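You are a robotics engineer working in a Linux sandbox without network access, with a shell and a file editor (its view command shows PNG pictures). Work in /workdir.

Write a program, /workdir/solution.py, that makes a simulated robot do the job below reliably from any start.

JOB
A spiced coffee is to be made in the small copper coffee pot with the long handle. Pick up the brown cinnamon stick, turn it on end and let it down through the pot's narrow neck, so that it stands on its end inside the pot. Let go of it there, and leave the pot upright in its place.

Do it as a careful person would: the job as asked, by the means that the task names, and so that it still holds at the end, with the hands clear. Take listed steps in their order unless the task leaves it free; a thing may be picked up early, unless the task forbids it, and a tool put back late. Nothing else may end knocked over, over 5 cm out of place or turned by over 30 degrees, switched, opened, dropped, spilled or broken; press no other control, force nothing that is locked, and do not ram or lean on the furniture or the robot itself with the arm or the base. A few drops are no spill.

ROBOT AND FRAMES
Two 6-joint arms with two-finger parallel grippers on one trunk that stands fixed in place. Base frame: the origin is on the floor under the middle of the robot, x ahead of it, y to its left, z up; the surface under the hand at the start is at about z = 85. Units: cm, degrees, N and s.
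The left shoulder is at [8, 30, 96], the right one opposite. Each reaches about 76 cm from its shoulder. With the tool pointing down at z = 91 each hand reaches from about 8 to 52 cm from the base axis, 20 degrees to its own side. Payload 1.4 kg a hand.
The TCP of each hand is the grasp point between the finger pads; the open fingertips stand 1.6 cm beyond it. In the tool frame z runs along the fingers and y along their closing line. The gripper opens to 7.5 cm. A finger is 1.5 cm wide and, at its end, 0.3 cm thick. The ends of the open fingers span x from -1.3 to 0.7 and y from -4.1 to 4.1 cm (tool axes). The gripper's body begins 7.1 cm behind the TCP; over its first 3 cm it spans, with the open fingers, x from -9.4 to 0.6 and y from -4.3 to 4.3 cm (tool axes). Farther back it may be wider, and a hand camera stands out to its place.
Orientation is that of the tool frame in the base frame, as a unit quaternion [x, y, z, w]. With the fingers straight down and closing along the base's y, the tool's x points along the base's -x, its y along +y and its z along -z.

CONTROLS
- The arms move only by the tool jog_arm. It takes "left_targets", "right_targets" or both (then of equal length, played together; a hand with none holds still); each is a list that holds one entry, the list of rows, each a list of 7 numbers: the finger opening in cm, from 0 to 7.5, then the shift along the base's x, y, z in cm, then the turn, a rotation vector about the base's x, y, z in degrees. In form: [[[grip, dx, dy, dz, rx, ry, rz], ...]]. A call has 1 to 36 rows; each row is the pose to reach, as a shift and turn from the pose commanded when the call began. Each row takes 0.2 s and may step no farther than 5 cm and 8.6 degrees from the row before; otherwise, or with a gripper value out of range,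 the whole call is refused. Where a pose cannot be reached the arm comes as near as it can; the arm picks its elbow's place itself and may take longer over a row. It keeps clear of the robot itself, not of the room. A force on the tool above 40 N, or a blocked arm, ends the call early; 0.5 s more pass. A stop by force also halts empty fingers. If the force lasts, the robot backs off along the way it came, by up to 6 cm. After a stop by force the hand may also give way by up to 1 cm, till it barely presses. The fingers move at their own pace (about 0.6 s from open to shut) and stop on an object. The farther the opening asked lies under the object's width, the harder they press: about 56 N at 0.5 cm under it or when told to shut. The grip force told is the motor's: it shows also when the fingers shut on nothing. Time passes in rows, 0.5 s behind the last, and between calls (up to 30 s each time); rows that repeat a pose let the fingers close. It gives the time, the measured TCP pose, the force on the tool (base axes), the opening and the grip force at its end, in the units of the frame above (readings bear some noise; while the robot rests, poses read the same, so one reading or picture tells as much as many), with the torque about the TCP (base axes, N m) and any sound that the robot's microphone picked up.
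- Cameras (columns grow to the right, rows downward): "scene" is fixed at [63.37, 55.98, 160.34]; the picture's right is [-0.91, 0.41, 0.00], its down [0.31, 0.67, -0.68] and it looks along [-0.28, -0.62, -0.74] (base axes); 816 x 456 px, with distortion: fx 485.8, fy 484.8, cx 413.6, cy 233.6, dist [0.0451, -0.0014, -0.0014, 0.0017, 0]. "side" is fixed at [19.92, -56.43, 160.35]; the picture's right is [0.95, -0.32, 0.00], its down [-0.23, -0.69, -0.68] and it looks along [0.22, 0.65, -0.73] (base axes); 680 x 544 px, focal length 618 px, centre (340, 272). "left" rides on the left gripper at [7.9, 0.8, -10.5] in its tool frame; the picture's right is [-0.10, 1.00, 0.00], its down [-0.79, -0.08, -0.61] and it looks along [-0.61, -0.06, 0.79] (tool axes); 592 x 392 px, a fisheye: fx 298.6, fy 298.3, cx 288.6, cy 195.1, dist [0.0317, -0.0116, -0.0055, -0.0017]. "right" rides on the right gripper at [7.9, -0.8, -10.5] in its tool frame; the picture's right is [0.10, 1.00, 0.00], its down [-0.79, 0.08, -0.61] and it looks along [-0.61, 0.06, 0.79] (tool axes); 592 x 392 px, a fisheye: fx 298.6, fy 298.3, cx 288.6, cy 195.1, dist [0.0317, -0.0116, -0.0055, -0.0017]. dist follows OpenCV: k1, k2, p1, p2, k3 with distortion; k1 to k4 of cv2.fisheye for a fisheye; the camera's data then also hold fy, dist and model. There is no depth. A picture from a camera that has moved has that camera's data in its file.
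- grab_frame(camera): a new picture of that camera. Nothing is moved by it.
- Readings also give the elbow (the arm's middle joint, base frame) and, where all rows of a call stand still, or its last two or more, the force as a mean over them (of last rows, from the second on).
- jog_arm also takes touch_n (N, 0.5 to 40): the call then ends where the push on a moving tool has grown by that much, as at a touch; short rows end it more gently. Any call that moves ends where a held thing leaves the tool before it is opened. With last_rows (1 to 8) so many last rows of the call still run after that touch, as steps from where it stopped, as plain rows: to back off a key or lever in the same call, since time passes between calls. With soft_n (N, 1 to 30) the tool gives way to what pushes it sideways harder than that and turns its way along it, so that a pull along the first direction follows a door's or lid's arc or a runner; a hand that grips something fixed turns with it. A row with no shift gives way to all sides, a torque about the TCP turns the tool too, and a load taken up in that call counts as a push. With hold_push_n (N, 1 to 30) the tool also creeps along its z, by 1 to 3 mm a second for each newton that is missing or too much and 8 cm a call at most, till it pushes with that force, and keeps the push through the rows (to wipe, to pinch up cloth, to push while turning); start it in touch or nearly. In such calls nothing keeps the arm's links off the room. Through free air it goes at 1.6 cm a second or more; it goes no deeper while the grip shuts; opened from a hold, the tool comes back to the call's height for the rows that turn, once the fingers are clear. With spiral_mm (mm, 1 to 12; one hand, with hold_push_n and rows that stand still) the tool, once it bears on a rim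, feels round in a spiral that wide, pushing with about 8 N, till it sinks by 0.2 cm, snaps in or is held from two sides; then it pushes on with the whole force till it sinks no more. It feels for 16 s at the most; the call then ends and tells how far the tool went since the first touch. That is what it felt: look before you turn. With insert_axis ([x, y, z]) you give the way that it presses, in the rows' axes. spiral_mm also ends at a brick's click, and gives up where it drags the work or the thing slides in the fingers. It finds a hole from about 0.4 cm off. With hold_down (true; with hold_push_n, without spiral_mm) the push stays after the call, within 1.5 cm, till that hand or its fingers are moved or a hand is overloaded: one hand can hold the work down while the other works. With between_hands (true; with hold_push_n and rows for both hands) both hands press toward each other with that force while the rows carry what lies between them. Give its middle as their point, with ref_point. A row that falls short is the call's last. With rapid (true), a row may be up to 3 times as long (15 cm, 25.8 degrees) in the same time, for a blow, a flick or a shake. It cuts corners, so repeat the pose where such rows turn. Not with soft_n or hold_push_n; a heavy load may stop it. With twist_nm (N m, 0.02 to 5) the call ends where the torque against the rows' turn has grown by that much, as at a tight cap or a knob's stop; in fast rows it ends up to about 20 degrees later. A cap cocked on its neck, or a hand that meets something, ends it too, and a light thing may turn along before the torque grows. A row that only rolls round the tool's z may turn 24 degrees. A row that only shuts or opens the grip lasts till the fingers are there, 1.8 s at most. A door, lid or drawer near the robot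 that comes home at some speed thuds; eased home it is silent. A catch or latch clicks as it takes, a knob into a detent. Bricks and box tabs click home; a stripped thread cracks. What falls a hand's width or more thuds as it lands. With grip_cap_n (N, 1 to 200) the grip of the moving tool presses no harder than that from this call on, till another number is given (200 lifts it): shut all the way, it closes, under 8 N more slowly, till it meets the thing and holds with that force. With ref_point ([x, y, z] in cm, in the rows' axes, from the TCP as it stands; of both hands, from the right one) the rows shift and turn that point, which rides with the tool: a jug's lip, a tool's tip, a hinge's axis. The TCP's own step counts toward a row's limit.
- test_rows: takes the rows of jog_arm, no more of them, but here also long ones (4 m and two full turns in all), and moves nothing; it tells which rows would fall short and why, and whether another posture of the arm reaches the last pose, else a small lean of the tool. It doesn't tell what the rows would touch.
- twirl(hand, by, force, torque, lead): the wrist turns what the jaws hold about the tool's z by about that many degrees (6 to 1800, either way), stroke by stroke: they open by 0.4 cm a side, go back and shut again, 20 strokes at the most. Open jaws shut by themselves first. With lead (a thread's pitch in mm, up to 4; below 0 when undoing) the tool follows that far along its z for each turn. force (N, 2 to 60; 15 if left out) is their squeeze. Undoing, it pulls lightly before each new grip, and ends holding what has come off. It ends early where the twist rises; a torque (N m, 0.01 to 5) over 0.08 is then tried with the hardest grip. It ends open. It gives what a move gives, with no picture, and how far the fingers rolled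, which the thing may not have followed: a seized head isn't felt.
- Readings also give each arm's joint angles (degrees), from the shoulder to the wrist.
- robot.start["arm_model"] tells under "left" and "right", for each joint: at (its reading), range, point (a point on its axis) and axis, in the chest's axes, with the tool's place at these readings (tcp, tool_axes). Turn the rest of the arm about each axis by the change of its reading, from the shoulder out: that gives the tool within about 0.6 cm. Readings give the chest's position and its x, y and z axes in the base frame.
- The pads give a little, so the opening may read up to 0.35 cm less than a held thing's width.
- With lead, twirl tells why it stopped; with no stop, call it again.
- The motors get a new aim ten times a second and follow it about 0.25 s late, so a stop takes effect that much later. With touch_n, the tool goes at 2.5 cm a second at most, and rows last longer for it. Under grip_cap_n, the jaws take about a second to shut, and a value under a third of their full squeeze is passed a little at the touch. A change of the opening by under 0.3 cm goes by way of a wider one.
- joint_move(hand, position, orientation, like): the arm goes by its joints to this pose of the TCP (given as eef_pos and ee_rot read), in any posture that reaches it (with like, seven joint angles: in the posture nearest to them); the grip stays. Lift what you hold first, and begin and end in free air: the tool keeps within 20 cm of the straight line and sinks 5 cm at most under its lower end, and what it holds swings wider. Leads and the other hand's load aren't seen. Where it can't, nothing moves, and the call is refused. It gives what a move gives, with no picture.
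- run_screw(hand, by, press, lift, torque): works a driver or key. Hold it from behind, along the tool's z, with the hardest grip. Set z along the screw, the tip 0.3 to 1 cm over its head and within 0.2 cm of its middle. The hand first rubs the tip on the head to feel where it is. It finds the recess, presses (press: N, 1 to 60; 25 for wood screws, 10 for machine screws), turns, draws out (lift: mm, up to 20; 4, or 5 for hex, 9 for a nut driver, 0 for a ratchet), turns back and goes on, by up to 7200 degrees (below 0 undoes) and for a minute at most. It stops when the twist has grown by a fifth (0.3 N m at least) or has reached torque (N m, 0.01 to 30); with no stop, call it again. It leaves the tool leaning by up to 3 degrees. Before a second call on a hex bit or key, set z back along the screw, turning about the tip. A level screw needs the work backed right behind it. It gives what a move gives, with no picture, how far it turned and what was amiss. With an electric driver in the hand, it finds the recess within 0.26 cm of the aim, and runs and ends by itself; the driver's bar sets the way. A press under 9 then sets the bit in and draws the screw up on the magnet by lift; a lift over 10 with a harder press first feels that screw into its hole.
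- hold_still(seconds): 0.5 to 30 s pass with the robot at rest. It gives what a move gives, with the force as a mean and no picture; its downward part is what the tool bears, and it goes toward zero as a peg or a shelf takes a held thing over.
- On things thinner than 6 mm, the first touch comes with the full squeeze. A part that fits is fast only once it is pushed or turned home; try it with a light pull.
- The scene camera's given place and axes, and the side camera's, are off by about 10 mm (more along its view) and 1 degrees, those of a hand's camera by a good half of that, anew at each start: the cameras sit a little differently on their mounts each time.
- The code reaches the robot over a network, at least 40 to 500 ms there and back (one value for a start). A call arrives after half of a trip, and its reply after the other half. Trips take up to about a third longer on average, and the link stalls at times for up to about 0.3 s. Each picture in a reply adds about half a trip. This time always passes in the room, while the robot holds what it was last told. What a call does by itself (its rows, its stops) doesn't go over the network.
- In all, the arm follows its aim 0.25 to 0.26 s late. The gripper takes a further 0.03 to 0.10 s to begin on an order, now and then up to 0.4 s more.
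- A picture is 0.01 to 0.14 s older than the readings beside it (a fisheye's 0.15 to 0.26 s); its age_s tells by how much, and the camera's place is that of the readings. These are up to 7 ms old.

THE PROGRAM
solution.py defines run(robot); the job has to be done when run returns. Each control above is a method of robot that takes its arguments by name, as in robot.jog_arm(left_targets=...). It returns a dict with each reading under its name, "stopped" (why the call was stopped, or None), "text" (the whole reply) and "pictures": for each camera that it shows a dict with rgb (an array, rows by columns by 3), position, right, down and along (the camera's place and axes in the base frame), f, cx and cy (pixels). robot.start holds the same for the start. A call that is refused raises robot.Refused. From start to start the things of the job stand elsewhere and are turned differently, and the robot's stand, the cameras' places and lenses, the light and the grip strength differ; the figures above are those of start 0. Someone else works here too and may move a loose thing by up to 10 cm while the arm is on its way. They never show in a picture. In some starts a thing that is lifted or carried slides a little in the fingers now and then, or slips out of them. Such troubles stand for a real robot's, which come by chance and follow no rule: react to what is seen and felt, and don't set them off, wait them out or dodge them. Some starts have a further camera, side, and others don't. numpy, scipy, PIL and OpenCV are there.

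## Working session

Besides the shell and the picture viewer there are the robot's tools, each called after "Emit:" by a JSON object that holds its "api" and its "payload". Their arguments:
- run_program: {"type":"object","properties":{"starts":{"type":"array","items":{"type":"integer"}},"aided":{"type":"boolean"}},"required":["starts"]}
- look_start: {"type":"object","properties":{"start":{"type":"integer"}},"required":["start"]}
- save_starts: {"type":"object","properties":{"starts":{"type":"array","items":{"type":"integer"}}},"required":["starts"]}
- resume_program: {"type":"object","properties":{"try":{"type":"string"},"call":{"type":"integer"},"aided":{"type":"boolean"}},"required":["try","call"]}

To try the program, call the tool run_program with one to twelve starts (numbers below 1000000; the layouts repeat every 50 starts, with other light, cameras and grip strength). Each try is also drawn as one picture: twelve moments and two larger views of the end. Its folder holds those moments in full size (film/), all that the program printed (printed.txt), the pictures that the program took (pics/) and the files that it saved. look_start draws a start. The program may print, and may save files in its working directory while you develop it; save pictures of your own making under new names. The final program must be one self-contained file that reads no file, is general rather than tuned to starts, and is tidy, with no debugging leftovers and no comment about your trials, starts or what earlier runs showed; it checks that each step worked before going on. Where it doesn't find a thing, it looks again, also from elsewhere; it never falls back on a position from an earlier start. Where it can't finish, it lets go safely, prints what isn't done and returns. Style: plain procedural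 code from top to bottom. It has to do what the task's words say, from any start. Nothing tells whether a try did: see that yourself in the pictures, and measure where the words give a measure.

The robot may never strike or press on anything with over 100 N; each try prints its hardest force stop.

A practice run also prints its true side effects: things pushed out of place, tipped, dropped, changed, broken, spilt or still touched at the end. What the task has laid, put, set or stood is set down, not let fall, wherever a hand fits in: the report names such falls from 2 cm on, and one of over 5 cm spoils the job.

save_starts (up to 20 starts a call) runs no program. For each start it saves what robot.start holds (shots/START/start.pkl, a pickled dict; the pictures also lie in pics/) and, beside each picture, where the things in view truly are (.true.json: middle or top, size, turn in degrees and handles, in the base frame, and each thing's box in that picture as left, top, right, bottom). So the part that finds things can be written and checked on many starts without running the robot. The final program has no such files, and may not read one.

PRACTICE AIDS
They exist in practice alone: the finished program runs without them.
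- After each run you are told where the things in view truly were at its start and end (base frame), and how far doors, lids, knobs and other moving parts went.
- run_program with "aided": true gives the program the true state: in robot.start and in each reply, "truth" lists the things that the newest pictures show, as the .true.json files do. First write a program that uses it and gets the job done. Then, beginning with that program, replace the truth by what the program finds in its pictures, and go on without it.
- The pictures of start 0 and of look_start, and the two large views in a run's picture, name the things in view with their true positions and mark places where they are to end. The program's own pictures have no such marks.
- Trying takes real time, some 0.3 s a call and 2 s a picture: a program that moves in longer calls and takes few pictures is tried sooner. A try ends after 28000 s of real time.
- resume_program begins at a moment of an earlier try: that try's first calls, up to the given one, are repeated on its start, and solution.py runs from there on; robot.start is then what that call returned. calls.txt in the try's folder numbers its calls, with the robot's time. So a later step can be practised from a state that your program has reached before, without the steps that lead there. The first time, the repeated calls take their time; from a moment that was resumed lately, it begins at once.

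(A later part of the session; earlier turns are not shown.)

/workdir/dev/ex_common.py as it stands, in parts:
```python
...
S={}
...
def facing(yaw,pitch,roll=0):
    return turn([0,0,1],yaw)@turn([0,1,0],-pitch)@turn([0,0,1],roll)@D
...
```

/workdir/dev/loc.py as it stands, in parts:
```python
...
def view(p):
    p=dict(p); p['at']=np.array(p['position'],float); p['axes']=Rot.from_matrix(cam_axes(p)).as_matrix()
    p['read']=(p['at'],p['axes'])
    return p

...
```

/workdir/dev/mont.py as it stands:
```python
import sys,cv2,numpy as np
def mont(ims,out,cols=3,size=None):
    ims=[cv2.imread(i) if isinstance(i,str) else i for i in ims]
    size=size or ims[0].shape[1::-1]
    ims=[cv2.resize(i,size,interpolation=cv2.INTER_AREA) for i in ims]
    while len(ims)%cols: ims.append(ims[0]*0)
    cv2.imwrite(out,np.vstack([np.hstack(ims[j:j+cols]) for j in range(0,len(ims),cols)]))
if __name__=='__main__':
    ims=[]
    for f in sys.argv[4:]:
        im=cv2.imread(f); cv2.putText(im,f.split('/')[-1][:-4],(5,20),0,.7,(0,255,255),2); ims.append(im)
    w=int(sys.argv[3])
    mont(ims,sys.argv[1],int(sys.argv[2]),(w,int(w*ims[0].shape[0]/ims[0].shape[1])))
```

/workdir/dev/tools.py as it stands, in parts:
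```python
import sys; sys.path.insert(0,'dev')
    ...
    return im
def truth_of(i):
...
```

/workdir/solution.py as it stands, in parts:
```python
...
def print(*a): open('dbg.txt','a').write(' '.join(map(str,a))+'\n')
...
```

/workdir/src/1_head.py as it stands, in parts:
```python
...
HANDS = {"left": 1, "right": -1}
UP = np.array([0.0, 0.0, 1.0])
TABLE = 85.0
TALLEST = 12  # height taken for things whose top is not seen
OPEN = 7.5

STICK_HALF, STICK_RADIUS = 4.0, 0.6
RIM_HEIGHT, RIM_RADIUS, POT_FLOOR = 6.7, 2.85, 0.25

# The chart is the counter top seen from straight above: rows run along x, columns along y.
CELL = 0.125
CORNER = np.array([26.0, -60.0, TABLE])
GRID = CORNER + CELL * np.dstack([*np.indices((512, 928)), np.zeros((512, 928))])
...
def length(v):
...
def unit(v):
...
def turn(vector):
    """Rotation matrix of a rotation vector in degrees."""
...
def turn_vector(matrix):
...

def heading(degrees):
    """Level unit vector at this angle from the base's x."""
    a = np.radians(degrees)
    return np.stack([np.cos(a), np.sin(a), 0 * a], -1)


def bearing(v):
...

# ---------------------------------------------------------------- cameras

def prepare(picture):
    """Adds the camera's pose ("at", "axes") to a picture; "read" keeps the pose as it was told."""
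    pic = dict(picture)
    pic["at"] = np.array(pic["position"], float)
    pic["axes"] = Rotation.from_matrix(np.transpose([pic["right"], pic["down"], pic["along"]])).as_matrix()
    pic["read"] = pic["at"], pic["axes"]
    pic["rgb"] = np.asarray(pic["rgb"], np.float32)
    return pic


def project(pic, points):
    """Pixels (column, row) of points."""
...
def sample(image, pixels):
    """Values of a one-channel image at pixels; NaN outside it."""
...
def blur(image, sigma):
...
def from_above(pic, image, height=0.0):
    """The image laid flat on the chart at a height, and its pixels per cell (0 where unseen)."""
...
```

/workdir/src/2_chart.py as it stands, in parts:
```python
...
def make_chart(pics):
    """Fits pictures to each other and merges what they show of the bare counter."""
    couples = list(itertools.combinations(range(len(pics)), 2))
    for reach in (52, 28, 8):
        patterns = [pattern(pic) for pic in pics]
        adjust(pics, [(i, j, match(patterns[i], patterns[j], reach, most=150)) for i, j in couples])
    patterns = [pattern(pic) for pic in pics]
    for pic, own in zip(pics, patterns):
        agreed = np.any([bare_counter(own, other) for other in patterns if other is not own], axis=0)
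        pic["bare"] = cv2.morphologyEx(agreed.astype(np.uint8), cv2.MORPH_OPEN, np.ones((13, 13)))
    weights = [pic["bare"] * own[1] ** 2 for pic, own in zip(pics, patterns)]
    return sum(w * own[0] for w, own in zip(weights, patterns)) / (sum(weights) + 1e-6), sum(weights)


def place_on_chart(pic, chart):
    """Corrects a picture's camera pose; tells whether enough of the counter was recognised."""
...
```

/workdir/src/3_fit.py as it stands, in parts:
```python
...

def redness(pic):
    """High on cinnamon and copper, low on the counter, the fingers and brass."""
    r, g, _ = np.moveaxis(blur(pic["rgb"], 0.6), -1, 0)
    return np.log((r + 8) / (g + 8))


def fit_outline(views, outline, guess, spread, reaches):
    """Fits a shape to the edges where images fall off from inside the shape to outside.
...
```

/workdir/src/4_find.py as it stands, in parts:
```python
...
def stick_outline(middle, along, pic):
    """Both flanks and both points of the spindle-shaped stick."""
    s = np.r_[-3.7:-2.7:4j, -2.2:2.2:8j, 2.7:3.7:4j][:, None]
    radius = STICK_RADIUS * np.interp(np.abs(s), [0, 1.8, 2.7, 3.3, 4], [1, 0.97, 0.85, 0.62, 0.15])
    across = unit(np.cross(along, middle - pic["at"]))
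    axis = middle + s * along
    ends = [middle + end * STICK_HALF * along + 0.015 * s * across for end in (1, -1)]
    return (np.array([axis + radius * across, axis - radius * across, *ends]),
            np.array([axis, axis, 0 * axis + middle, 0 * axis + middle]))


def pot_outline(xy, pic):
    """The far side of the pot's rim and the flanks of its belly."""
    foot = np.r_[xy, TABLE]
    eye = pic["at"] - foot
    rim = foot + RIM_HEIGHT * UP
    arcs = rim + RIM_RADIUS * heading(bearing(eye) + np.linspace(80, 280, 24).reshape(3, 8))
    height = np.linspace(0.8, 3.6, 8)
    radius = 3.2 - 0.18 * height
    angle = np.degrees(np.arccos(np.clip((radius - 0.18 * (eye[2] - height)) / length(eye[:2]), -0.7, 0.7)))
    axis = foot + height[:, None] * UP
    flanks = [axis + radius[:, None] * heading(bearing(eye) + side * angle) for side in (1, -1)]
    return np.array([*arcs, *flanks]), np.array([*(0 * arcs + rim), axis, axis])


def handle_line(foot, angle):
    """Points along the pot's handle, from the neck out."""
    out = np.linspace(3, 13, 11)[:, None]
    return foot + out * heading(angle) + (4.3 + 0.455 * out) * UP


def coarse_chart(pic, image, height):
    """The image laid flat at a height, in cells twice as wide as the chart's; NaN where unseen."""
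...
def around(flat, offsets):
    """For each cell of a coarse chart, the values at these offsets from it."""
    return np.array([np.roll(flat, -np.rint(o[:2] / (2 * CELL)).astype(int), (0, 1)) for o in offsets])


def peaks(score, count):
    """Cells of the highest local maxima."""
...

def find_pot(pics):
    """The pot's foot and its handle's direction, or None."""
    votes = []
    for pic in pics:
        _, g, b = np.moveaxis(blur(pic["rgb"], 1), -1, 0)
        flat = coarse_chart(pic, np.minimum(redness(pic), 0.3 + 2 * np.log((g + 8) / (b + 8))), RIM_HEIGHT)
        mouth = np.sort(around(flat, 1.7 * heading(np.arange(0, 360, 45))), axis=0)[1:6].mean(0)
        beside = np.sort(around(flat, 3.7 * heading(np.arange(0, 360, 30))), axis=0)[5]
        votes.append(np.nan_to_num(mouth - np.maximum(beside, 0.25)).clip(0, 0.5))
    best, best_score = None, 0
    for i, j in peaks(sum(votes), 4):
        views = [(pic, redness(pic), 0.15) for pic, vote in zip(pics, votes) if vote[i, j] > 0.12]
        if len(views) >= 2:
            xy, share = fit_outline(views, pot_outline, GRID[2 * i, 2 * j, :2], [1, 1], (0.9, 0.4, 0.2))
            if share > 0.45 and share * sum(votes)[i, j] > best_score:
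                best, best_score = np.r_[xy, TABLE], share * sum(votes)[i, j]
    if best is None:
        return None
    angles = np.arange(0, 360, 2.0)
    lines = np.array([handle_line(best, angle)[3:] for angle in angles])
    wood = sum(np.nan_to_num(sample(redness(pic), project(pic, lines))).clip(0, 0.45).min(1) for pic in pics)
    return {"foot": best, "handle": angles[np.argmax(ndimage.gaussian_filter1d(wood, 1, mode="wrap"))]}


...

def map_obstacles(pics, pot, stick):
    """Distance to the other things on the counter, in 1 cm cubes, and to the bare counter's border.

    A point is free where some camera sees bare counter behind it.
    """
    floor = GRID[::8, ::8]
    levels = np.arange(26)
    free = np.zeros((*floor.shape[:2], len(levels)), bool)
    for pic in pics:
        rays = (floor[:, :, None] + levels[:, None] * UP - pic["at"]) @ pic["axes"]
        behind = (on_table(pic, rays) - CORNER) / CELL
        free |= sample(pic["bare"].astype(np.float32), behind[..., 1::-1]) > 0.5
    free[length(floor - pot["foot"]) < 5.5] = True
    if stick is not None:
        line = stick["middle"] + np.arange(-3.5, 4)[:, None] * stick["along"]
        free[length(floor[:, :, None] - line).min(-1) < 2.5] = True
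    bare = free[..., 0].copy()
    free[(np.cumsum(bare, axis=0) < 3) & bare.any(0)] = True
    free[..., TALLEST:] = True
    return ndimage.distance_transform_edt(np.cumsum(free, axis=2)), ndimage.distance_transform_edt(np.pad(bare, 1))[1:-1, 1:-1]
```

View /workdir/pics/a.png

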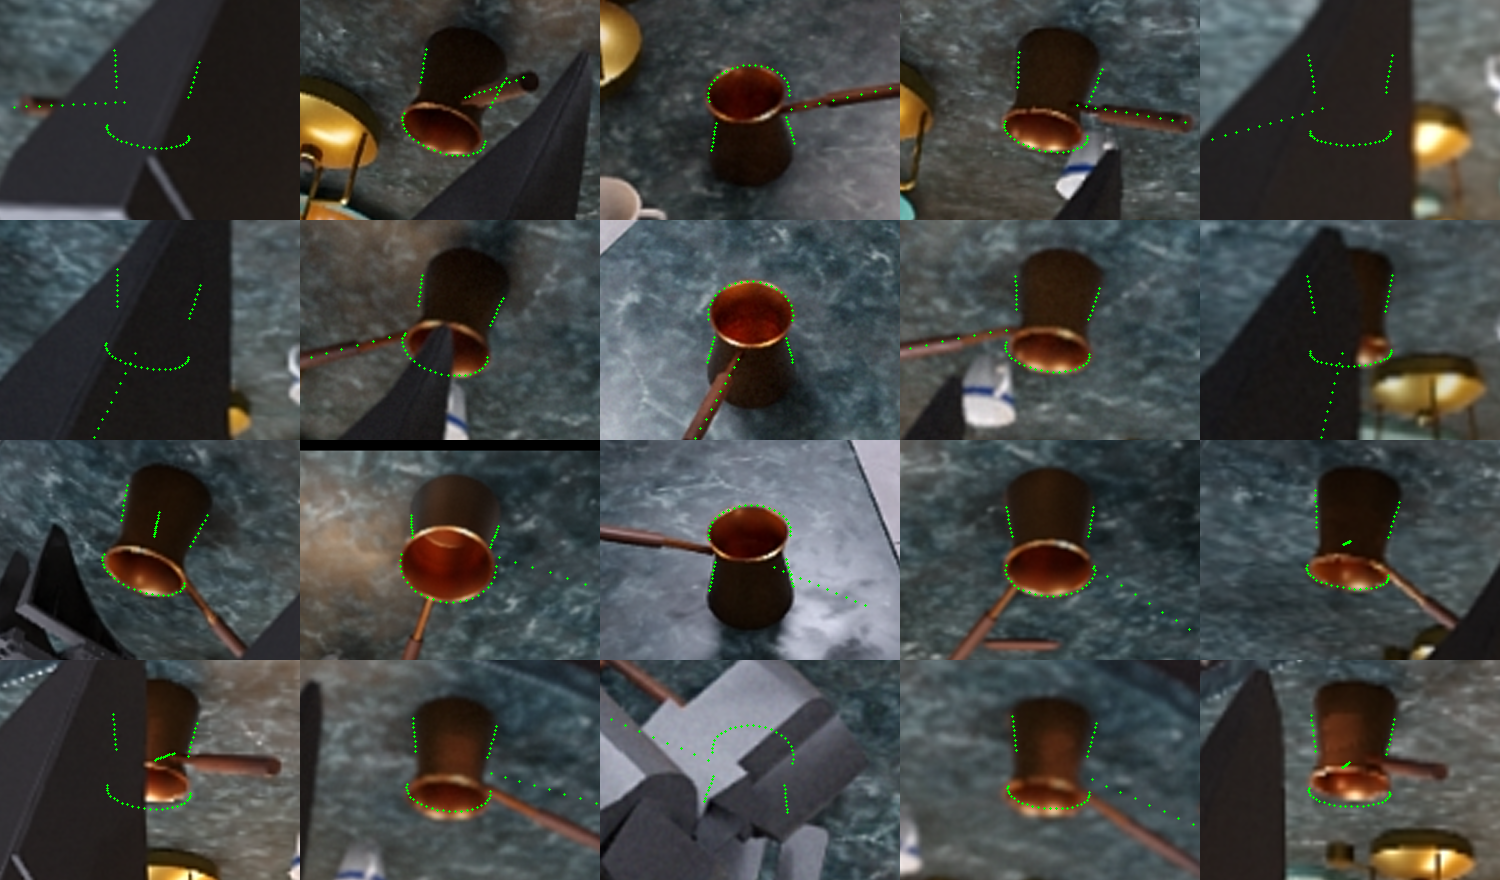

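```bash
cd /workdir; python3 - <<'E'
s=open('src/3_fit.py').read()
s=s.replace('''def redness(pic):
    """High on cinnamon and copper, low on the counter, the fingers and brass."""
    r, g, _ = np.moveaxis(blur(pic["rgb"], 0.6), -1, 0)
    return np.log((r + 8) / (g + 8))
''','''def colours(pic):
    """Logarithms of red, green and blue: their differences depend little on the light."""
    return np.moveaxis(np.log(blur(pic["rgb"], 0.6) + 8), -1, 0)


def brownness(pic):
    """High on the stick and the pot's handle, low on the counter, the fingers and bare metal."""
    r, g, b = colours(pic)
    return (r - g - (g - b - 0.5).clip(0)).clip(-0.05)


def warmth(pic):
    """High on all of the pot, low on the counter and the fingers."""
    r, _, b = colours(pic)
    return (r - b).clip(-0.1, 1.3)
''')
open('src/3_fit.py','w').write(s)
s=open('src/2_chart.py').read()
s=s.replace('''        pic["bare"] = cv2.morphologyEx(agreed.astype(np.uint8), cv2.MORPH_OPEN, np.ones((13, 13)))
''','''        agreed &= from_above(pic, warmth(pic))[0] < 0.65
        pic["bare"] = cv2.morphologyEx(agreed.astype(np.uint8), cv2.MORPH_OPEN, np.ones((13, 13)))
    labels, _ = ndimage.label(sum(pic["bare"] for pic in pics))
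    counter = labels == 1 + np.argmax(np.bincount(labels.ravel(), minlength=2)[1:])
    for pic in pics:
        pic["bare"] = (pic["bare"] * counter).astype(np.float32)
''')
open('src/2_chart.py','w').write(s)
s=open('src/4_find.py').read()
a=s.index('def find_pot');b=s.index('def map_obstacles')
s=s[:a]+'''def covered(pic, points):
    """Mask of the pixels that the hull of these points covers."""
    mask = np.zeros(pic["rgb"].shape[:2], np.uint8)
    if ((points - pic["at"]) @ pic["axes"][:, 2]).min() > 1:
        cv2.fillConvexPoly(mask, cv2.convexHull(np.rint(project(pic, points)).astype(np.int32)), 1)
    return mask > 0


def covered_by_belly(pic, foot):
    ring = foot + 3.3 * heading(np.arange(0, 360, 20))
    return covered(pic, np.r_[ring, ring + RIM_HEIGHT * UP])


def brownness_beside_pot(pic, pot):
    """Brownness, with NaN on the pot and on its handle, which looks like the stick."""
    handle = handle_line(pot["foot"], pot["handle"])[:, None] + 1.1 * np.r_[np.eye(3), -np.eye(3)]
    return np.where(covered_by_belly(pic, pot["foot"]) | covered(pic, handle.reshape(-1, 3)), np.nan, brownness(pic))


def find_handle(pics, foot):
    """The direction in which the handle stands out from the pot."""
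    angles = np.arange(0, 360, 2.0)
    lines = np.array([handle_line(foot, angle)[3:-1] for angle in angles])
    score = np.zeros(len(angles))
    for pic in pics:
        wood = sample(np.where(covered_by_belly(pic, foot), 0, brownness(pic)), project(pic, lines))
        wood = np.nan_to_num(wood).clip(0, 0.5)
        score += (wood - np.minimum(np.roll(wood, 12, 0), np.roll(wood, -12, 0))).clip(0).mean(1)
    return angles[np.argmax(ndimage.gaussian_filter1d(score, 1, mode="wrap"))]


def find_pot(pics):
    """The upright pot's foot and its handle's direction, or None. Two pictures must show its mouth."""
    votes = []
    for pic in pics:
        r, g, b = colours(pic)
        flat = coarse_chart(pic, np.minimum(r - g, 0.3 + 2 * (g - b)), RIM_HEIGHT)
        mouth = np.sort(around(flat, 1.7 * heading(np.arange(0, 360, 45))), axis=0)[1:6].mean(0)
        beside = np.sort(around(flat, 3.7 * heading(np.arange(0, 360, 30))), axis=0)[5]
        votes.append(np.nan_to_num(mouth - np.maximum(beside, 0.25)).clip(0, 0.5))
    best, best_score = None, 0
    for i, j in peaks(sum(votes), 4):
        views = [(pic, warmth(pic), 0.25) for pic, vote in zip(pics, votes) if vote[i, j] > 0.12]
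        if len(views) >= 2:
            xy, share = fit_outline(views, lambda x, pic: pot_outline(np.r_[x, TABLE], pic),
                                    GRID[2 * i, 2 * j, :2], [1, 1], (1.0, 0.6, 0.3, 0.2))
            if share > 0.6 and share * sum(votes)[i, j] > best_score:
                best, best_score = np.r_[xy, TABLE], share * sum(votes)[i, j]
    return None if best is None else {"foot": best, "handle": find_handle(pics, best)}


def find_lying_stick(pics, pot, near=None):
    """The middle and direction of the stick on the counter, or None.

    Two pictures must show it at the same spot; one will do where it is expected near a point.
    """
    angles = np.arange(0, 180, 7.5)
    images = [brownness_beside_pot(pic, pot) for pic in pics]
    votes = []
    for pic, image in zip(pics, images):
        flat = np.nan_to_num(coarse_chart(pic, np.nan_to_num(image), STICK_RADIUS)).clip(0)
        scores = []
        for angle in angles:
            along, across = heading(angle), heading(angle + 90)
            core = np.linspace(-2.8, 2.8, 7)[:, None] * along
            beside = [around(flat, core[::2] + side * across).mean(0) for side in (1.8, -1.8)]
            beyond = around(flat, [5.2 * along, -5.2 * along])
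            scores.append(np.sort(around(flat, core), axis=0)[1:4].mean(0) - np.max([*beside, *beyond], axis=0))
        votes.append(np.tanh(np.nan_to_num(scores).clip(0) / 0.35))
    total = sum(votes)
    if near is not None:
        total = total * (length(GRID[::2, ::2] - near) < 3)
    for i, j in peaks(total.max(0), 4):
        k = total[:, i, j].argmax()
        views = [(pic, image, 0.1) for pic, image, vote in zip(pics, images, votes) if vote[k, i, j] > 0.2]
        if len(views) >= (2 if near is None else 1):
            x, share = fit_outline(
                views, lambda x, pic: stick_outline(np.r_[x[:2], TABLE + STICK_RADIUS], heading(x[2]), pic),
                [*GRID[2 * i, 2 * j, :2], angles[k]], [1, 1, 8], (1.0, 0.5, 0.25, 0.15))
            if share > 0.6:
                return {"middle": np.r_[x[:2], TABLE + STICK_RADIUS], "along": heading(x[2])}
    return None


def find_held_stick(pics, pot, tool, held):
    """The stick in the tool frame, looked for about where it was; None if the first picture lacks it.

    It may have slid along itself or swung about the line that the fingers close on.
    """
    position, axes = tool
    pinch = held["middle"] + held["along"] * ((FINGERTIP - held["middle"]) @ held["along"])
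    deeper = np.cross([0, 1, 0], held["along"])

    def moved(x):
        along = turn(x[1] * np.array([0, 1, 0]) + x[2] * deeper) @ held["along"]
        start = pinch + x[3] * deeper + [0, x[4], 0]
        return {"middle": start + along * ((held["middle"] - pinch) @ held["along"] + x[0]), "along": along}

    def outline(x, pic):
        stick = moved(x)
        return [lines[:3] for lines in stick_outline(position + axes @ stick["middle"], axes @ stick["along"], pic)]

    def contrast(x, pic, image):
        edge, inside = outline(x, pic)
        step = 0.35 * unit(edge - inside)
        inner, outer = sample(image, project(pic, np.array([edge - step, edge + step])))
        return np.nan_to_num(inner - outer)[:, 6:].clip(-0.3, 0.3).mean()

    images = [brownness_beside_pot(pic, pot) for pic in pics]
    guesses = np.array([[slide, swing, 0, 0, 0] for slide in np.arange(-2, 2.1, 0.25) for swing in range(-36, 61, 4)])
    scores = np.array([[contrast(x, pic, image) for pic, image in zip(pics, images)] for x in guesses])
    best = np.argmax(scores.clip(0.03).sum(1) - 0.02 * length(guesses[:, :2] / [1, 15]))
    if scores[best, 0] < 0.05:
        return None
    views = [(pic, image, 0.1) for pic, image, score in zip(pics, images, scores[best]) if score >= 0.05]
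    return moved(fit_outline(views, outline, guesses[best], [0.5, 4, 2, 0.15, 0.1], (0.4, 0.25, 0.15))[0])


'''+s[b:]
s=s.replace('''def pot_outline(xy, pic):''','def pot_outline(foot, pic):').replace('''    foot = np.r_[xy, TABLE]
    eye''','    eye').replace('(4.3 + 0.455 * out)','(4.6 + 0.44 * out)').replace('pic["bare"].astype(np.float32), behind','pic["bare"], behind')
s=s.replace('''    return np.array([np.roll(flat, -np.rint(o[:2] / (2 * CELL)).astype(int), (0, 1)) for o in offsets])''','''    padded = np.pad(flat, 24, constant_values=np.nan)
    starts = 24 + np.rint(np.array(offsets)[:, :2] / (2 * CELL)).astype(int)
    return np.array([padded[i:i + flat.shape[0], j:j + flat.shape[1]] for i, j in starts])''')
s=s.replace("end * STICK_HALF * along","end * (STICK_HALF - 0.05) * along")
s=s.replace('''    return ndimage.distance_transform_edt(np.cumsum(free, axis=2)), ndimage.distance_transform_edt(np.pad(bare, 1))[1:-1, 1:-1]''','''    return (ndimage.distance_transform_edt(np.cumsum(free, axis=2)) - 0.5,
            ndimage.distance_transform_edt(np.pad(bare, 1))[1:-1, 1:-1])''')
open('src/4_find.py','w').write(s)
s=open('src/1_head.py').read()
s=s.replace("OPEN = 7.5\n","").replace("6.7, 2.85, 0.25\n",'''6.7, 2.8, 0.25

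OPEN = 7.5
JOINTS = [0, 1, 3, 4, 5, 6]  # the third of the seven joint readings is a dummy
FINGERTIP = np.array([0.0, 0.0, 1.6])
# The hand with its camera, as balls in the tool frame: x, y, z, radius.
HAND_BALLS = np.array(
    [[x, side * y, z, r] for side in (1, -1) for x, y, z, r in [
        (0, 1.6, 1, 0.6), (-0.8, 1.6, -0.7, 1.2), (-0.8, 2.4, -3.5, 1.5), (-3.3, 2.4, -3.8, 1.4),
        (-1, 3.5, -7.2, 1.8), (-4.5, 3.5, -7, 1.8), (-7.8, 3.3, -7.2, 1.8)]]
    + [[-7.8, 0, -7.8, 1.8], [-4.4, 0, -10, 3.5], [-4.4, 0, -14, 3.5], [-4.4, 0, -18, 3.5],
       [2, 0, -11.7, 1.2], [5, 0, -11.7, 1.3], [8.8, 0, -11.7, 2.4]])
''')
open('src/1_head.py','w').write(s)
E
cat > src/5_arm.py <<'E'
# ---------------------------------------------------------------- arm kinematics

def read_arm(start, hand):
    """The arm's model in the base frame, with the wrist's sideways joint set straight."""
    model = start["arm_model"][hand]
    chest, origin = np.array(start["chest axes"], float), np.array(start["chest position"], float)
    arm = {"at": np.array(model["at"])[JOINTS], "range": np.array(model["range"])[JOINTS],
           "point": np.array(model["point"])[JOINTS] @ chest + origin,
           "axis": unit(np.array(model["axis"])[JOINTS] @ chest)}
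    straighten, pivot = turn(arm["axis"][4] * (90 - arm["at"][4])), arm["point"][4]
    arm["at"][4] = 90
    arm["point"][5] = pivot + straighten @ (arm["point"][5] - pivot)
    arm["axis"][5] = straighten @ arm["axis"][5]
    arm["wrist"] = arm["point"][5] + arm["axis"][5] * ((pivot - arm["point"][5]) @ arm["axis"][5])
    arm["tcp"] = pivot + straighten @ (model["tcp"] @ chest + origin - pivot)
    arm["tool"] = straighten @ Rotation.from_matrix((model["tool_axes"] @ chest).T).as_matrix()
    return arm


def forward(arm, q):
    """Tool position and axes for one or many sets of joint angles."""
    position, axes = arm["tcp"], arm["tool"]
    for i in range(5, -1, -1):
        rotation = turn(np.multiply.outer(q[..., i] - arm["at"][i], arm["axis"][i]))
        position, axes = arm["point"][i] + apply(rotation, position - arm["point"][i]), rotation @ axes
    return position, axes


def inverse(arm, positions, axes):
    """Joint angles for many tool poses, and their least margin to a joint's end (below 0: out of reach)."""
    base, hinge = arm["point"][0], arm["axis"][1]
    out = unit(np.cross(hinge, UP))
    change = axes @ arm["tool"].T
    wrist = positions + change @ (arm["wrist"] - arm["tcp"]) - base
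    yaw = bearing(wrist) - bearing(out)
    frame = Rotation.from_matrix(np.c_[arm["axis"][4], hinge, np.cross(arm["axis"][4], hinge)]).as_matrix()
    rest = frame.T @ turn(-yaw[:, None] * UP) @ change @ frame
    pitch = np.arctan2(rest[:, 0, 2], rest[:, 2, 2])
    sideways = -np.arcsin(rest[:, 1, 2].clip(-1, 1))
    roll = np.arctan2(rest[:, 1, 0], rest[:, 1, 1]) * np.sign(arm["axis"][5] @ frame[:, 2])

    # In the arm's own upright plane, points are complex numbers: outward + i * upward.
    shoulder, elbow, knuckle, centre = (np.r_[arm["point"][1:4], [arm["wrist"]]] - base) @ (out + 1j * UP)
    upper, fore = elbow - shoulder, knuckle - elbow
    span = length(wrist[:, :2]) + 1j * wrist[:, 2] - (centre - knuckle) * np.exp(-1j * pitch) - shoulder
    cosine = (abs(upper) ** 2 + abs(span) ** 2 - abs(fore) ** 2) / (2 * abs(upper) * abs(span))
    new_upper = abs(upper) * np.exp(1j * (np.angle(span) + np.arccos(cosine.clip(-1, 1))))
    first, second = np.angle(upper / new_upper), np.angle(fore / (span - new_upper))
    q = arm["at"] + np.c_[yaw * np.sign(arm["axis"][0][2]),
                          np.degrees(np.c_[first, second - first, pitch - second, sideways, roll])]
    margin = np.minimum(q - arm["range"][:, 0], arm["range"][:, 1] - q).min(1)
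    return q, np.minimum(margin, 5 * (abs(upper) + abs(fore) - abs(span)))


E
python3 - <<'E'
s=open('/workdir/src/1_head.py').read()
s=s.replace('''def heading(''','''def apply(matrices, vectors):
    return np.einsum("...ij,...j->...i", matrices, vectors)


def heading(''')
s=s.replace('''# ---------------------------------------------------------------- cameras''','''def facing(yaw, pitch):
    """Tool axes with the fingers raised by pitch from straight down toward yaw, the camera trailing."""
    return turn(np.multiply.outer(yaw, UP)) @ turn(np.multiply.outer(180.0 - pitch, [0, 1, 0]))


def choices(*values):
    """Every combination of the values, as one flat array for each."""
    return [a.ravel() for a in np.meshgrid(*values, indexing="ij")]


# ---------------------------------------------------------------- cameras''')
open('/workdir/src/1_head.py','w').write(s)
E
cat > src/6_plan.py <<'E'
# ---------------------------------------------------------------- planning

def hand_balls(positions, axes, held=None):
    """Centres and radii of the balls that stand for the hand, and the stick in it, at many poses."""
    balls = HAND_BALLS
    if held is not None:
        line = held["middle"] + np.linspace(-3.4, 3.4, 5)[:, None] * held["along"]
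        balls = np.r_[balls, np.c_[line, np.full(5, STICK_RADIUS)]]
    return positions[:, None] + balls[:, :3] @ np.swapaxes(axes, 1, 2), balls[:, 3]


def clearance(rig, centres, radii, belly=True):
    """The least distance of each set of balls from the things on the counter."""
    foot = rig["pot"]["foot"]
    gaps = ndimage.map_coordinates(rig["room"], np.moveaxis(centres - CORNER, -1, 0), order=1, mode="nearest")
    root, end = handle_line(foot, rig["pot"]["handle"])[[0, -1]]
    part = ((centres - root) @ (end - root) / length(end - root) ** 2).clip(0, 1)
    gaps = np.minimum(gaps, length(centres - root - part[..., None] * (end - root)) - 0.8)
    if belly:
        c = centres - foot
        gaps = np.minimum(gaps, np.hypot((length(c[..., :2]) - 3.2).clip(0), (c[..., 2] - RIM_HEIGHT).clip(0)))
    return (gaps - radii).min(-1)


def pose_cost(rig, hand, positions, axes, belly=True):
    """Cost of poses by how near they and the way up from them come to things and to the joints' ends."""
    _, margin = inverse(rig[hand], *as_read(rig[hand], positions, axes))
    cost = np.full(len(positions), np.inf)
    ok = margin > 2.5
    centres, radii = hand_balls(positions[ok], axes[ok])
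    gap = np.min([clearance(rig, centres + rise * UP, radii, belly) for rise in (0, 2.5, 5, 7.5)], axis=0)
    cost[ok] = np.where(gap > 0.1, 2 * (3 - gap).clip(0) ** 2, np.inf) + ((12 - margin[ok]).clip(0) / 4) ** 2
    return cost


def hand_on_stick(middles, angles, rolls, slants, shifts, depths):
    """Tool poses for a level stick between the fingertips.

    The stick points along angles, which is the camera's side. The hand is rolled about it and slants
    along it; the fingers' lowest corner is shifted from its middle and reaches depths past its axis.
    """
    along = heading(angles)
    rolled = turn(along * rolls[:, None])
    axes = rolled @ facing(angles + 180, -slants)
    corner = FINGERTIP + np.outer(0.065 - 0.535 * np.sign(slants), [1, 0, 0])
    return middles + shifts[:, None] * along - depths[:, None] * (rolled @ UP) - apply(axes, corner), axes


def grip_depth(rolls):
    """How far past the stick's axis the fingers get before the lower one meets the counter."""
    return (STICK_RADIUS - 0.05 - 0.88 * np.sin(np.radians(np.abs(rolls)))) / np.cos(np.radians(rolls))


def best_grips(rig, hand, middles, angles, rolls, slants, shifts, extra, depths=None):
    """The possible ones among these grips, the cheapest first."""
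    depths = grip_depth(rolls) if depths is None else depths
    positions, axes = hand_on_stick(middles, angles, rolls, slants, shifts, depths)
    middles = np.broadcast_to(middles, positions.shape)
    cost = pose_cost(rig, hand, positions, axes) + (rolls / 9) ** 2 + extra
    return [{"hand": hand, "position": positions[i], "axes": axes[i], "middle": middles[i], "angle": angles[i],
             "roll": rolls[i], "slant": slants[i], "shift": shifts[i], "cost": cost[i]}
            for i in np.argsort(cost)[:400] if np.isfinite(cost[i])]


def plan_lowering(rig, hand, held):
    """The best tool axes for letting the held stick down into the pot, and their cost."""
    foot = rig["pot"]["foot"]
    aside, lean = choices(np.arange(-70, 71, 5.0), [LEAN, LEAN - 8, LEAN + 8, LEAN + 16, LEAN - 16, LEAN - 24])
    slant = np.degrees(np.arctan2(held["along"][2], held["along"][0]))
    axes = facing(bearing(foot - rig[hand]["point"][0]) + aside, 90 - slant - lean)
    lowest = foot + POT_FLOOR * UP - axes @ lower_end(held)
    cost = sum(pose_cost(rig, hand, lowest + rise * UP, axes, belly=False) for rise in (0, RIM_HEIGHT + 2)) / 2
    cost += (aside / 40) ** 2 + ((lean - LEAN) / 5) ** 2 + ((30 - slant - lean).clip(0) / 3) ** 2
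    cost[slant + lean < 20] = np.inf
    return axes[np.argmin(cost)], cost.min()


def lower_end(held):
    return held["middle"] + STICK_HALF * held["along"]


def end_grips(rig, middles, angles, extra):
    """Grips from which either hand could go on to the pot, for a stick lying in any of these ways."""
    along = np.array([np.cos(np.radians(END_SLANT)), 0, np.sin(np.radians(END_SLANT))])
    held = {"middle": np.array([-0.2, 0, 1.1]) - END_SHIFT * along, "along": along}
    i, rolls = choices(np.arange(len(angles)), [0.0] if len(angles) > 2 else [0.0, -5, 5, -10, 10])
    grips = []
    for hand in HANDS:
        cost = extra[i] + plan_lowering(rig, hand, held)[1]
        grips += best_grips(rig, hand, middles[i], angles[i], rolls, END_SLANT + 0 * rolls, END_SHIFT + 0 * rolls, cost)
    return sorted(grips, key=lambda grip: grip["cost"])


def plan_grip(rig, stick):
    """The next grip, and the grip's pose at a better spot if the stick must be laid there first."""
    both_ways = bearing(stick["along"]) + np.array([0.0, 180.0])
    plans = [(grip["cost"] - 5, grip, None)
             for grip in end_grips(rig, np.array([stick["middle"]] * 2), both_ways, np.zeros(2))[:1]]

    floor, border = GRID[::16, ::16], rig["border"][::2, ::2]
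    from_pot = length(floor - rig["pot"]["foot"])
    roomy = (border > 5) & (from_pot > 10) & (np.abs(floor[..., 1]) < 40)
    i, angles = choices(np.arange(roomy.sum()), np.arange(0, 360, 7.5))
    spots = floor[roomy][i] + STICK_RADIUS * UP
    extra = (0.04 * length(spots - stick["middle"]) + 0.12 * (9 - border[roomy][i]).clip(0) ** 2
             + 0.2 * (16 - from_pot[roomy][i]).clip(0))
    seconds = end_grips(rig, spots, angles, extra)
    spots, spot_angles, spot_costs = (np.array([grip[key] for grip in seconds]) for key in ("middle", "angle", "cost"))

    for hand, slant in itertools.product(HANDS if seconds else [], np.arange(-45, 31, 7.5)):
        angles, rolls, shifts = choices(both_ways, np.arange(-32, 33, 4.0), [0.0, -1.2, 1.2, -2.3, 2.3])
        extra = (slant / 35) ** 2 + 0.25 * shifts ** 2
        for first in best_grips(rig, hand, stick["middle"], angles, rolls, slant + 0 * rolls, shifts, extra)[:1]:
            i, flip, rolls = choices(np.arange(len(seconds)), [0, 180], [0.0, -8, 8, -16, 16])
            swing = np.abs((spot_angles[i] + flip - first["angle"] + 180) % 360 - 180)
            same = np.ones(len(i))
            lays = best_grips(rig, hand, spots[i], spot_angles[i] + flip, rolls, slant * same, first["shift"] * same,
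                              spot_costs[i] + swing / 150, np.minimum(grip_depth(first["roll"]), grip_depth(rolls)))
            plans += [(first["cost"] + lay["cost"], first, lay) for lay in lays[:1]]
    return min(plans, key=lambda plan: plan[0])[1:] if plans else (None, None)


E
cat > src/7_move.py <<'E'
# ---------------------------------------------------------------- moving and looking

def as_read(arm, positions, axes):
    """What the arm reads when its tool truly has these poses."""
    return positions - arm["shift"], arm["twist"].T @ axes


def joint_angles(rig, hand):
    return np.array(rig["reply"][hand + "_joint angles"], float)[JOINTS]


def read_pose(rig, hand):
    reply = rig["reply"]
    return np.array(reply[hand + "_eef_pos"], float), Rotation.from_quat(reply[hand + "_ee_rot"]).as_matrix()


def tool_pose(rig, hand):
    """The tool's pose on the chart: its readings, with the error that its camera last showed."""
    position, axes = read_pose(rig, hand)
    return position + rig[hand]["shift"], rig[hand]["twist"] @ axes


def holding(rig, hand):
    return rig[hand]["opening"] == 0 and 0.3 < rig["reply"][hand + "_width"] < 1.7


def jog(rig, hand, positions, axes):
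    """Moves the tool through poses, of which the first stands for where it is now."""
    for first in range(0, len(positions) - 1, 34):
        part = slice(first + 1, first + 35)
        rows = np.c_[positions[part] - positions[first], turn_vector(axes[part] @ axes[first].T)]
        rows = [[rig[hand]["opening"], *row] for row in rows.tolist()]
        rig["reply"] = rig["robot"].jog_arm(**{hand + "_targets": [rows + rows[-1:] * 2]})
        if rig["reply"]["stopped"]:
            raise RuntimeError("a move was cut short: " + str(rig["reply"]["stopped"]))


def set_opening(rig, hand, opening):
    rig[hand]["opening"] = opening
    jog(rig, hand, np.zeros((4, 3)), np.array([np.eye(3)] * 4))


def follow(rig, hand, postures, step=3.0):
    """Moves by the joints from posture to posture, easing in and out, by up to step cm a row."""
    arm = rig[hand]
    path = [joint_angles(rig, hand)]
    for goal in postures:
        positions, axes = forward(arm, np.linspace(path[-1], goal, 21))
        turns = length(turn_vector(axes[1:] @ np.swapaxes(axes[:-1], 1, 2)))
        count = int(np.ceil(20 * np.pi / 2 * max(length(np.diff(positions, axis=0)).max() / step, turns.max() / 7.5)))
        path += list(path[-1] + np.outer(1 - np.cos(np.linspace(0, np.pi, count + 1)[1:]), goal - path[-1]) / 2)
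    jog(rig, hand, *forward(arm, np.array(path)))


def posture_for(rig, hand, position, axes, point=FINGERTIP):
    """Joint angles for a pose; if need be the tool is turned a little about a point of its own."""
    turns = np.transpose(choices(*[np.arange(-10, 11, 2.0)] * 3))
    options = turn(turns[np.argsort(length(turns))]) @ axes
    q, margin = inverse(rig[hand], *as_read(rig[hand], position + axes @ point - options @ point, options))
    if margin.max() < 1.5:
        raise RuntimeError("the " + hand + " hand cannot reach its place")
    return q[np.argmax(margin >= 1.5)]


def lowest_height(arm, postures, held):
    centres, radii = hand_balls(*forward(arm, postures), held)
    return (centres[..., 2] - radii).min(1) + arm["shift"][2] - TABLE


def raised(arm, q, height, held=None):
    """The posture, swung up at the shoulder till all of the hand is that high above the counter."""
    options = q - np.outer(np.arange(0, 45, 0.5), [0, 1, 0, 0, 0, 0])
    return options[np.argmax(np.minimum(lowest_height(arm, options, held), height))]


def travel(rig, hand, goal, least_height, held=None):
    """Goes up, across and down to a posture, no higher than the things on the way ask for."""
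    arm = rig[hand]
    for height in np.arange(least_height, 22, 1.5):
        start, end = raised(arm, joint_angles(rig, hand), height, held), raised(arm, goal, height, held)
        across = np.linspace(start, end, 40)
        centres, radii = hand_balls(*forward(arm, across), held)
        lowest = lowest_height(arm, across, held).min()
        if lowest >= TALLEST or (lowest >= least_height and clearance(rig, centres + arm["shift"], radii).min() > 3):
            break
    follow(rig, hand, [start, end, goal])


def settle(rig, hand, position, axes, tolerance, point=FINGERTIP, tries=5):
    """Moves gently to a pose close by, and again while friction leaves the tool's point off its aim."""
    for _ in range(tries):
        follow(rig, hand, [posture_for(rig, hand, position, axes, point)], step=0.8)
        now, now_axes = tool_pose(rig, hand)
        miss = now + now_axes @ point - position - axes @ point
        if length(miss) < tolerance:
            break
    return miss


def grab(rig, camera):
    """A new picture, with the best pose that is known for its camera."""
    pic = prepare(rig["robot"].grab_frame(camera=camera)["pictures"][camera])
    if camera in rig["fixed"]:
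        pic["at"], pic["axes"] = rig["fixed"][camera]
    elif camera in HANDS and "mount" in rig[camera]:
        (position, axes), mount = tool_pose(rig, camera), rig[camera]["mount"]
        pic["at"], pic["axes"] = pic["read"] = position + axes @ mount[0], axes @ mount[1]
    return pic


def learn_error(rig, hand, pic):
    """Notes how far the hand's readings are from the pose that its picture shows."""
    arm, (position, axes) = rig[hand], read_pose(rig, hand)
    true_axes = pic["axes"] @ arm["mount"][1].T
    arm["shift"], arm["twist"] = pic["at"] - true_axes @ arm["mount"][0] - position, true_axes @ axes.T


def look(rig, camera):
    """A new picture placed on the chart; a hand's picture also tells where that hand truly is."""
    pic = grab(rig, camera)
    if camera in HANDS:
        if place_on_chart(pic, rig["chart"]):
            learn_error(rig, camera, pic)
        else:
            pic["at"], pic["axes"] = pic["read"]
    return pic


def look_all(rig, hand):
    """New pictures from every camera, this hand's first."""
    return [look(rig, camera) for camera in sorted(rig["cameras"], key=lambda camera: camera != hand)]


E
cat > src/8_steps.py <<'E'
# ---------------------------------------------------------------- the steps of the job

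def go_to_lookout(rig, hand, x, y, z, yaw, pitch):
    """Takes the empty hand to a high pose, given for the left hand and mirrored for the right one."""
    side = HANDS[hand]
    travel(rig, hand, posture_for(rig, hand, np.array([x, side * y, z]), facing(side * yaw, pitch)), TALLEST)
    if rig[hand]["opening"] != OPEN:
        set_opening(rig, hand, OPEN)


def calibrate_mount(rig, hand):
    """Finds how the camera sits on the hand, from the dark fingertips against the wall."""
    for lookout in WALL_LOOKOUTS:
        go_to_lookout(rig, hand, *lookout)
        pic, (position, axes) = grab(rig, hand), read_pose(rig, hand)
        pic["at"], pic["axes"] = axes.T @ (pic["at"] - position), axes.T @ pic["axes"]
        fits = [fit_outline([(pic, -pic["rgb"][..., 0], 20)], finger_outline, [*depth * pic["axes"][:, 2], 0, 0, 0],
                            [2, 2, 2, 0.6, 0.6, 0.6], (1.5, 1.0, 0.6, 0.3, 0.2, 0.1)) for depth in (0, -1.2, 1.2)]
        x, share = max(fits, key=lambda fit: fit[1])
        if share > 0.7:
            rig[hand]["mount"] = turn(x[3:]).T @ (pic["at"] - x[:3]), turn(x[3:]).T @ pic["axes"]
            return
    raise RuntimeError("the " + hand + " camera does not show its fingers clearly")


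def survey(rig, lookouts):
    """Charts the counter anew, parks the hands and finds the pot. Returns the lying stick and the pictures."""
    pics = []
    for hand in sorted(HANDS, key=lambda hand: read_pose(rig, hand)[0][2]):
        for lookout in [*lookouts, PARKED]:
            go_to_lookout(rig, hand, *lookout)
            rig[hand].update(shift=np.zeros(3), twist=np.eye(3))
            if lookout is not PARKED:
                pics.append(grab(rig, hand))
    parked = {camera: grab(rig, camera) for camera in rig["cameras"]}
    pics += parked.values()
    rig["chart"] = make_chart(pics)
    for camera, pic in parked.items():
        if camera in HANDS:
            learn_error(rig, camera, pic)
        else:
            rig["fixed"][camera] = pic["at"], pic["axes"]
    pot = find_pot(pics)
    if pot is None:
        raise RuntimeError("the pot is not seen standing upright")
    stick = find_lying_stick(pics, pot)
    rig["pot"] = pot
    rig["room"], rig["border"] = map_obstacles(pics, pot, stick)
    return stick, pics


def pot_moved(rig, pics):
    """Updates the pot's place where the pictures show it, and tells whether it has been moved."""
    old, new = rig["pot"], find_pot(pics)
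    if new is not None:
        rig["pot"] = new
    return new is not None and length(new["foot"] - old["foot"]) > 1


def pick_up(rig, grip):
    """Grips the lying stick and lifts it a little. Returns its pose in the tool frame."""
    hand, axes = grip["hand"], grip["axes"]
    away = turn(heading(grip["angle"]) * grip["roll"]) @ UP
    rig[hand]["opening"] = 3.2
    goal = posture_for(rig, hand, grip["position"], axes)
    travel(rig, hand, raised(rig[hand], goal, TALLEST), TALLEST)
    for height in (4, None):
        pics = look_all(rig, hand)
        moved = pot_moved(rig, pics)
        stick = find_lying_stick(pics, rig["pot"], near=grip["middle"])
        if moved or stick is None or length(stick["middle"] - grip["middle"]) > 1.5:
            raise RuntimeError("things are no longer where they were")
        skew = (bearing(stick["along"]) - grip["angle"] + 90) % 180 - 90
        if abs(skew) > 10:
            raise RuntimeError("the stick has been turned")
        position = stick["middle"] + turn(skew * UP) @ (grip["position"] - grip["middle"])
        axes = turn(skew * UP) @ grip["axes"]
        if height:
            follow(rig, hand, [raised(rig[hand], posture_for(rig, hand, position, axes), height)], step=2)

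    settle(rig, hand, position + 1.6 * away, axes, 0.25)
    look(rig, hand)
    rig[hand]["opening"] = 2.8 - abs(grip["roll"]) / 50
    settle(rig, hand, position + 0.6 * away, axes, 0.2)
    settle(rig, hand, position, axes, 0.15, tries=3)
    set_opening(rig, hand, 0)
    position, axes = tool_pose(rig, hand)
    held = {"middle": axes.T @ (stick["middle"] - position) * [1, 0, 1],
            "along": unit(axes.T @ heading(grip["angle"] + skew) * [1, 0, 1])}
    rig["taken"] = dict(grip, position=position, axes=axes), held
    if holding(rig, hand):
        follow(rig, hand, [raised(rig[hand], joint_angles(rig, hand), 2, held)], step=0.8)
    if not holding(rig, hand):
        raise RuntimeError("the fingers did not get hold of the stick")
    return held


def lay_down(rig, grip, held):
    """Lays the held stick on the counter and lets go of it."""
    hand, position, axes = grip["hand"], grip["position"], grip["axes"]
    travel(rig, hand, raised(rig[hand], posture_for(rig, hand, position, axes), 3, held), 3, held)
    look(rig, hand)
    settle(rig, hand, position + 0.8 * UP, axes, 0.4)
    settle(rig, hand, position, axes, 0.15, tries=3)
    set_opening(rig, hand, 1.7)
    set_opening(rig, hand, 2.8)
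    settle(rig, hand, position + 2 * turn(heading(grip["angle"]) * grip["roll"]) @ UP, axes, 1)


def sight_pot(rig, hand, pic):
    """Corrects the hand's place by the pot in its own picture; tells whether the pot is seen there."""
    x, share = fit_outline([(pic, warmth(pic), 0.25)], lambda x, pic: pot_outline(rig["pot"]["foot"] + x, pic),
                           np.zeros(3), [0.2, 0.2, 0.1], (0.8, 0.4, 0.2, 0.1))
    if share > 0.25:
        pic["at"] = pic["at"] - x
        learn_error(rig, hand, pic)
    return share > 0.25


def check_held(rig, hand, pics, held):
    """Measures again how the stick sits in the fingers, and plans the way down for that."""
    held = find_held_stick(pics, rig["pot"], tool_pose(rig, hand), held) if holding(rig, hand) else None
    if held is None:
        raise RuntimeError("the stick is not seen in the fingers")
    axes, cost = plan_lowering(rig, hand, held)
    if not np.isfinite(cost):
        raise RuntimeError("the stick cannot be let down as it is held")
    return held, axes


def stand_in_pot(rig, hand, held):
    """Turns the held stick on end, lets it down to the pot's floor, lets go and withdraws."""
    axes, _ = plan_lowering(rig, hand, held)
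    for _ in range(3):
        # Beside the pot and tipped forward, the hand's camera has both the stick and the pot in view.
        ahead, left = heading(bearing(axes[:, 2])), heading(bearing(axes[:, 2]) + 90)
        aside = -7 * left if left @ heading(rig["pot"]["handle"]) > 0 else 7 * left
        tipped = turn(20 * left) @ axes
        spot = rig["pot"]["foot"] + aside + (TALLEST + 0.5) * UP - tipped @ lower_end(held)
        inward = heading(bearing(rig[hand]["point"][0] - spot))
        spots = spot + np.outer(np.arange(6, 30), inward)
        q, margin = inverse(rig[hand], *as_read(rig[hand], spots, np.array([tipped] * len(spots))))
        travel(rig, hand, q[np.argmax(np.minimum(margin, 4))], TALLEST, held)
        pics = look_all(rig, hand)
        moved = pot_moved(rig, pics)
        held, axes = check_held(rig, hand, pics, held)
        if not moved:
            break

    def aim(height):
        """Tool position with the stick's end at that height and its line through the middle of the neck."""
        down = axes @ held["along"]
        end = rig["pot"]["foot"] + NECK_HEIGHT * UP + down * (height - NECK_HEIGHT) / down[2]
        return end - axes @ lower_end(held)

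    travel(rig, hand, posture_for(rig, hand, aim(RIM_HEIGHT + 2.2), axes, lower_end(held)), TALLEST, held)
    pics = look_all(rig, hand)
    if pot_moved(rig, pics[1:]) or not sight_pot(rig, hand, pics[0]):
        raise RuntimeError("the pot is not under the stick")
    held, _ = check_held(rig, hand, pics, held)
    settle(rig, hand, aim(RIM_HEIGHT + 0.8), axes, 0.25, lower_end(held))
    settle(rig, hand, aim(4), axes, 0.35, lower_end(held))
    settle(rig, hand, aim(1.5), axes, 0.25, lower_end(held))
    sight_pot(rig, hand, look(rig, hand))
    settle(rig, hand, aim(POT_FLOOR), axes, 0.2, lower_end(held), tries=3)
    look_all(rig, hand)
    set_opening(rig, hand, 1.9)
    look_all(rig, hand)
    settle(rig, hand, aim(POT_FLOOR + 4), axes, 1, tries=1)


def run(robot):
    rig = {"robot": robot, "reply": robot.start, "cameras": list(robot.start["pictures"]), "fixed": {}}
    for hand in HANDS:
        rig[hand] = dict(read_arm(robot.start, hand), shift=np.zeros(3), twist=np.eye(3), opening=OPEN)
    for hand in HANDS:
        position, axes = read_pose(rig, hand)
        follow(rig, hand, [posture_for(rig, hand, position + rise * UP, axes) for rise in (5, 10)])
        calibrate_mount(rig, hand)
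    for attempt in range(5):
        try:
            stick, pics = survey(rig, [NEAR])
            if stick is None:
                print("no stick lying")
                return
            grip, better = plan_grip(rig, stick)
            held = pick_up(rig, grip)
            if better is None:
                stand_in_pot(rig, grip["hand"], held)
            else:
                lay_down(rig, better, held)
        except RuntimeError as trouble:
            print(trouble)
            if any(holding(rig, hand) for hand in HANDS):
                lay_down(rig, *rig["taken"])
E
python3 - <<'E'
s=open('/workdir/src/1_head.py').read()
s=s.replace("RIM_HEIGHT, RIM_RADIUS, POT_FLOOR = 6.7, 2.8, 0.25","RIM_HEIGHT, RIM_RADIUS, NECK_HEIGHT, POT_FLOOR = 6.7, 2.8, 5.0, 0.25")
s=s.replace("# The chart is the","""END_SLANT, END_SHIFT = 30.0, -2.2  # the grip for the pot: the hand's slant, and its place from the stick's middle
LEAN = 5.0  # the stick's lean in the pot, which steepens the fingers

# High poses of the left hand: x, y, z, yaw, pitch.
WALL_LOOKOUTS = [(34, 27, 112, -10, 60), (36, 24, 110, -20, 66), (34, 30, 114, 0, 55)]
NEAR = (38, 17, 106, -22, 22)
PARKED = (32, 30, 112, -35, 40)

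# The chart is the""")
open('/workdir/src/1_head.py','w').write(s)
E
cat > dev/t1.py <<'E'
import glob
exec(''.join(open(f).read() for f in sorted(glob.glob('src/*.py')))+open('dev/tools.py').read())
s=pickle.load(open('shots/7/start.pkl','rb'))
for h in HANDS:
    arm=read_arm(s,h); q=np.random.default_rng(0).uniform([-60,0,30,-20,30,-110],[60,80,120,85,150,110],(500,6))
    p,R=forward(arm,q); print(np.abs(inverse(arm,p,R)[0]-q).max(0), forward(arm,np.array(s[h+'_joint angles'])[JOINTS])[0]-s[h+'_eef_pos'])
keep={}
fmt=lambda g: None if g is None else (g['hand'],g['middle'][:2].round().tolist(),*[round(float(g[k]),1) for k in ('angle','roll','slant','shift','cost')])
for f in sorted(glob.glob('runs/006*/log.pkl')):
    L=pickle.load(open(f,'rb')); n=int(f.split('start')[1].split('/')[0]); th=truth_of(n)
    pics=[prepare(p) for t,r in L for c,p in r['pictures'].items() if t in('near','park') and c!='side']
    ch=make_chart(pics)
    pot=find_pot(pics); st=find_lying_stick(pics,pot); room,border=map_obstacles(pics,pot,st)
    keep[n]=(pics,ch,pot,st,room,border)
    P=th['copper coffee pot'];S=th['cinnamon stick']
    rig=dict(pot=pot,room=room,border=border)
    for h in HANDS: rig[h]=dict(read_arm(L[0][1],h),shift=np.zeros(3),twist=np.eye(3))
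    t1=time.process_time();g,l=plan_grip(rig,st)
    print(n,round(time.process_time()-t1,1),(pot['foot']-P['centre']+5.1*heading(P['yaw']))[:2],(pot['handle']-P['yaw']+180)%360-180,(st['middle']-S['centre'])[:2],round((bearing(st['along'])-S['yaw']+90)%180-90,1),fmt(g),fmt(l))
pickle.dump(keep,open('dev/keep.pkl','wb'))
E
python3 dev/t1.py
```

```text
[0.01 0.01 0.02 0.02 0.01 0.02] [0.01 0.   0.04]
[0.01 0.01 0.02 0.03 0.02 0.02] [ 0.03 -0.03  0.04]
51 0.2 [-0.7   1.21] 1.0 [-0.55  0.3 ] 0.6 ('left', [69.0, 4.0], 189.6, 16.0, -45.0, 2.3, 6.2) ('left', [52.0, 0.0], 510.0, 0.0, -45.0, 2.3, 4.6)
54 0.2 [-1.01  0.14] 0.0 [-1.38  0.03] 0.4 ('right', [65.0, 5.0], 220.4, 8.0, -45.0, 2.3, 6.2) ('right', [52.0, 0.0], 510.0, 0.0, -45.0, 2.3, 7.1)
58 0.7 [-0.5   0.01] -1.0 [-0.27 -0.14] 0.0 ('left', [48.0, 22.0], 170.0, 0.0, 0.0, 0.0, 0.0) ('left', [48.0, 22.0], 232.5, 0.0, 0.0, 0.0, 4.2)
61 0.6 [0.45 0.06] 2.0 [0.18 0.15] 0.2 ('left', [61.0, -5.0], 132.2, 0.0, -45.0, 1.2, 2.0) ('left', [58.0, -8.0], 502.5, 0.0, -45.0, 1.2, 2.2)
68 0.6 [-0.9   0.96] 1.0 [-0.87  0.61] 0.6 ('right', [53.0, -7.0], 89.6, -5.0, 30.0, -2.2, 6.7) None
71 0.1 [-0.08 -0.58] -2.0 [ 0.08 -0.39] -1.9 ('right', [63.0, 12.0], 340.1, 32.0, 30.0, -2.3, 27.7) ('right', [62.0, -38.0], 52.5, 0.0, 30.0, -2.3, 10.7)
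73 0.5 [-0.8  -0.62] -2.0 [-0.42 -1.13] -1.2 ('left', [63.0, 24.0], 72.8, -16.0, 7.5, 0.0, 3.2) ('left', [56.0, 28.0], 75.0, 0.0, 7.5, 0.0, 3.7)
76 0.8 [0.4  0.25] -1.0 [ 0.47 -0.26] -1.0 ('right', [48.0, 2.0], 103.0, 0.0, 30.0, -2.2, 4.9) None
```

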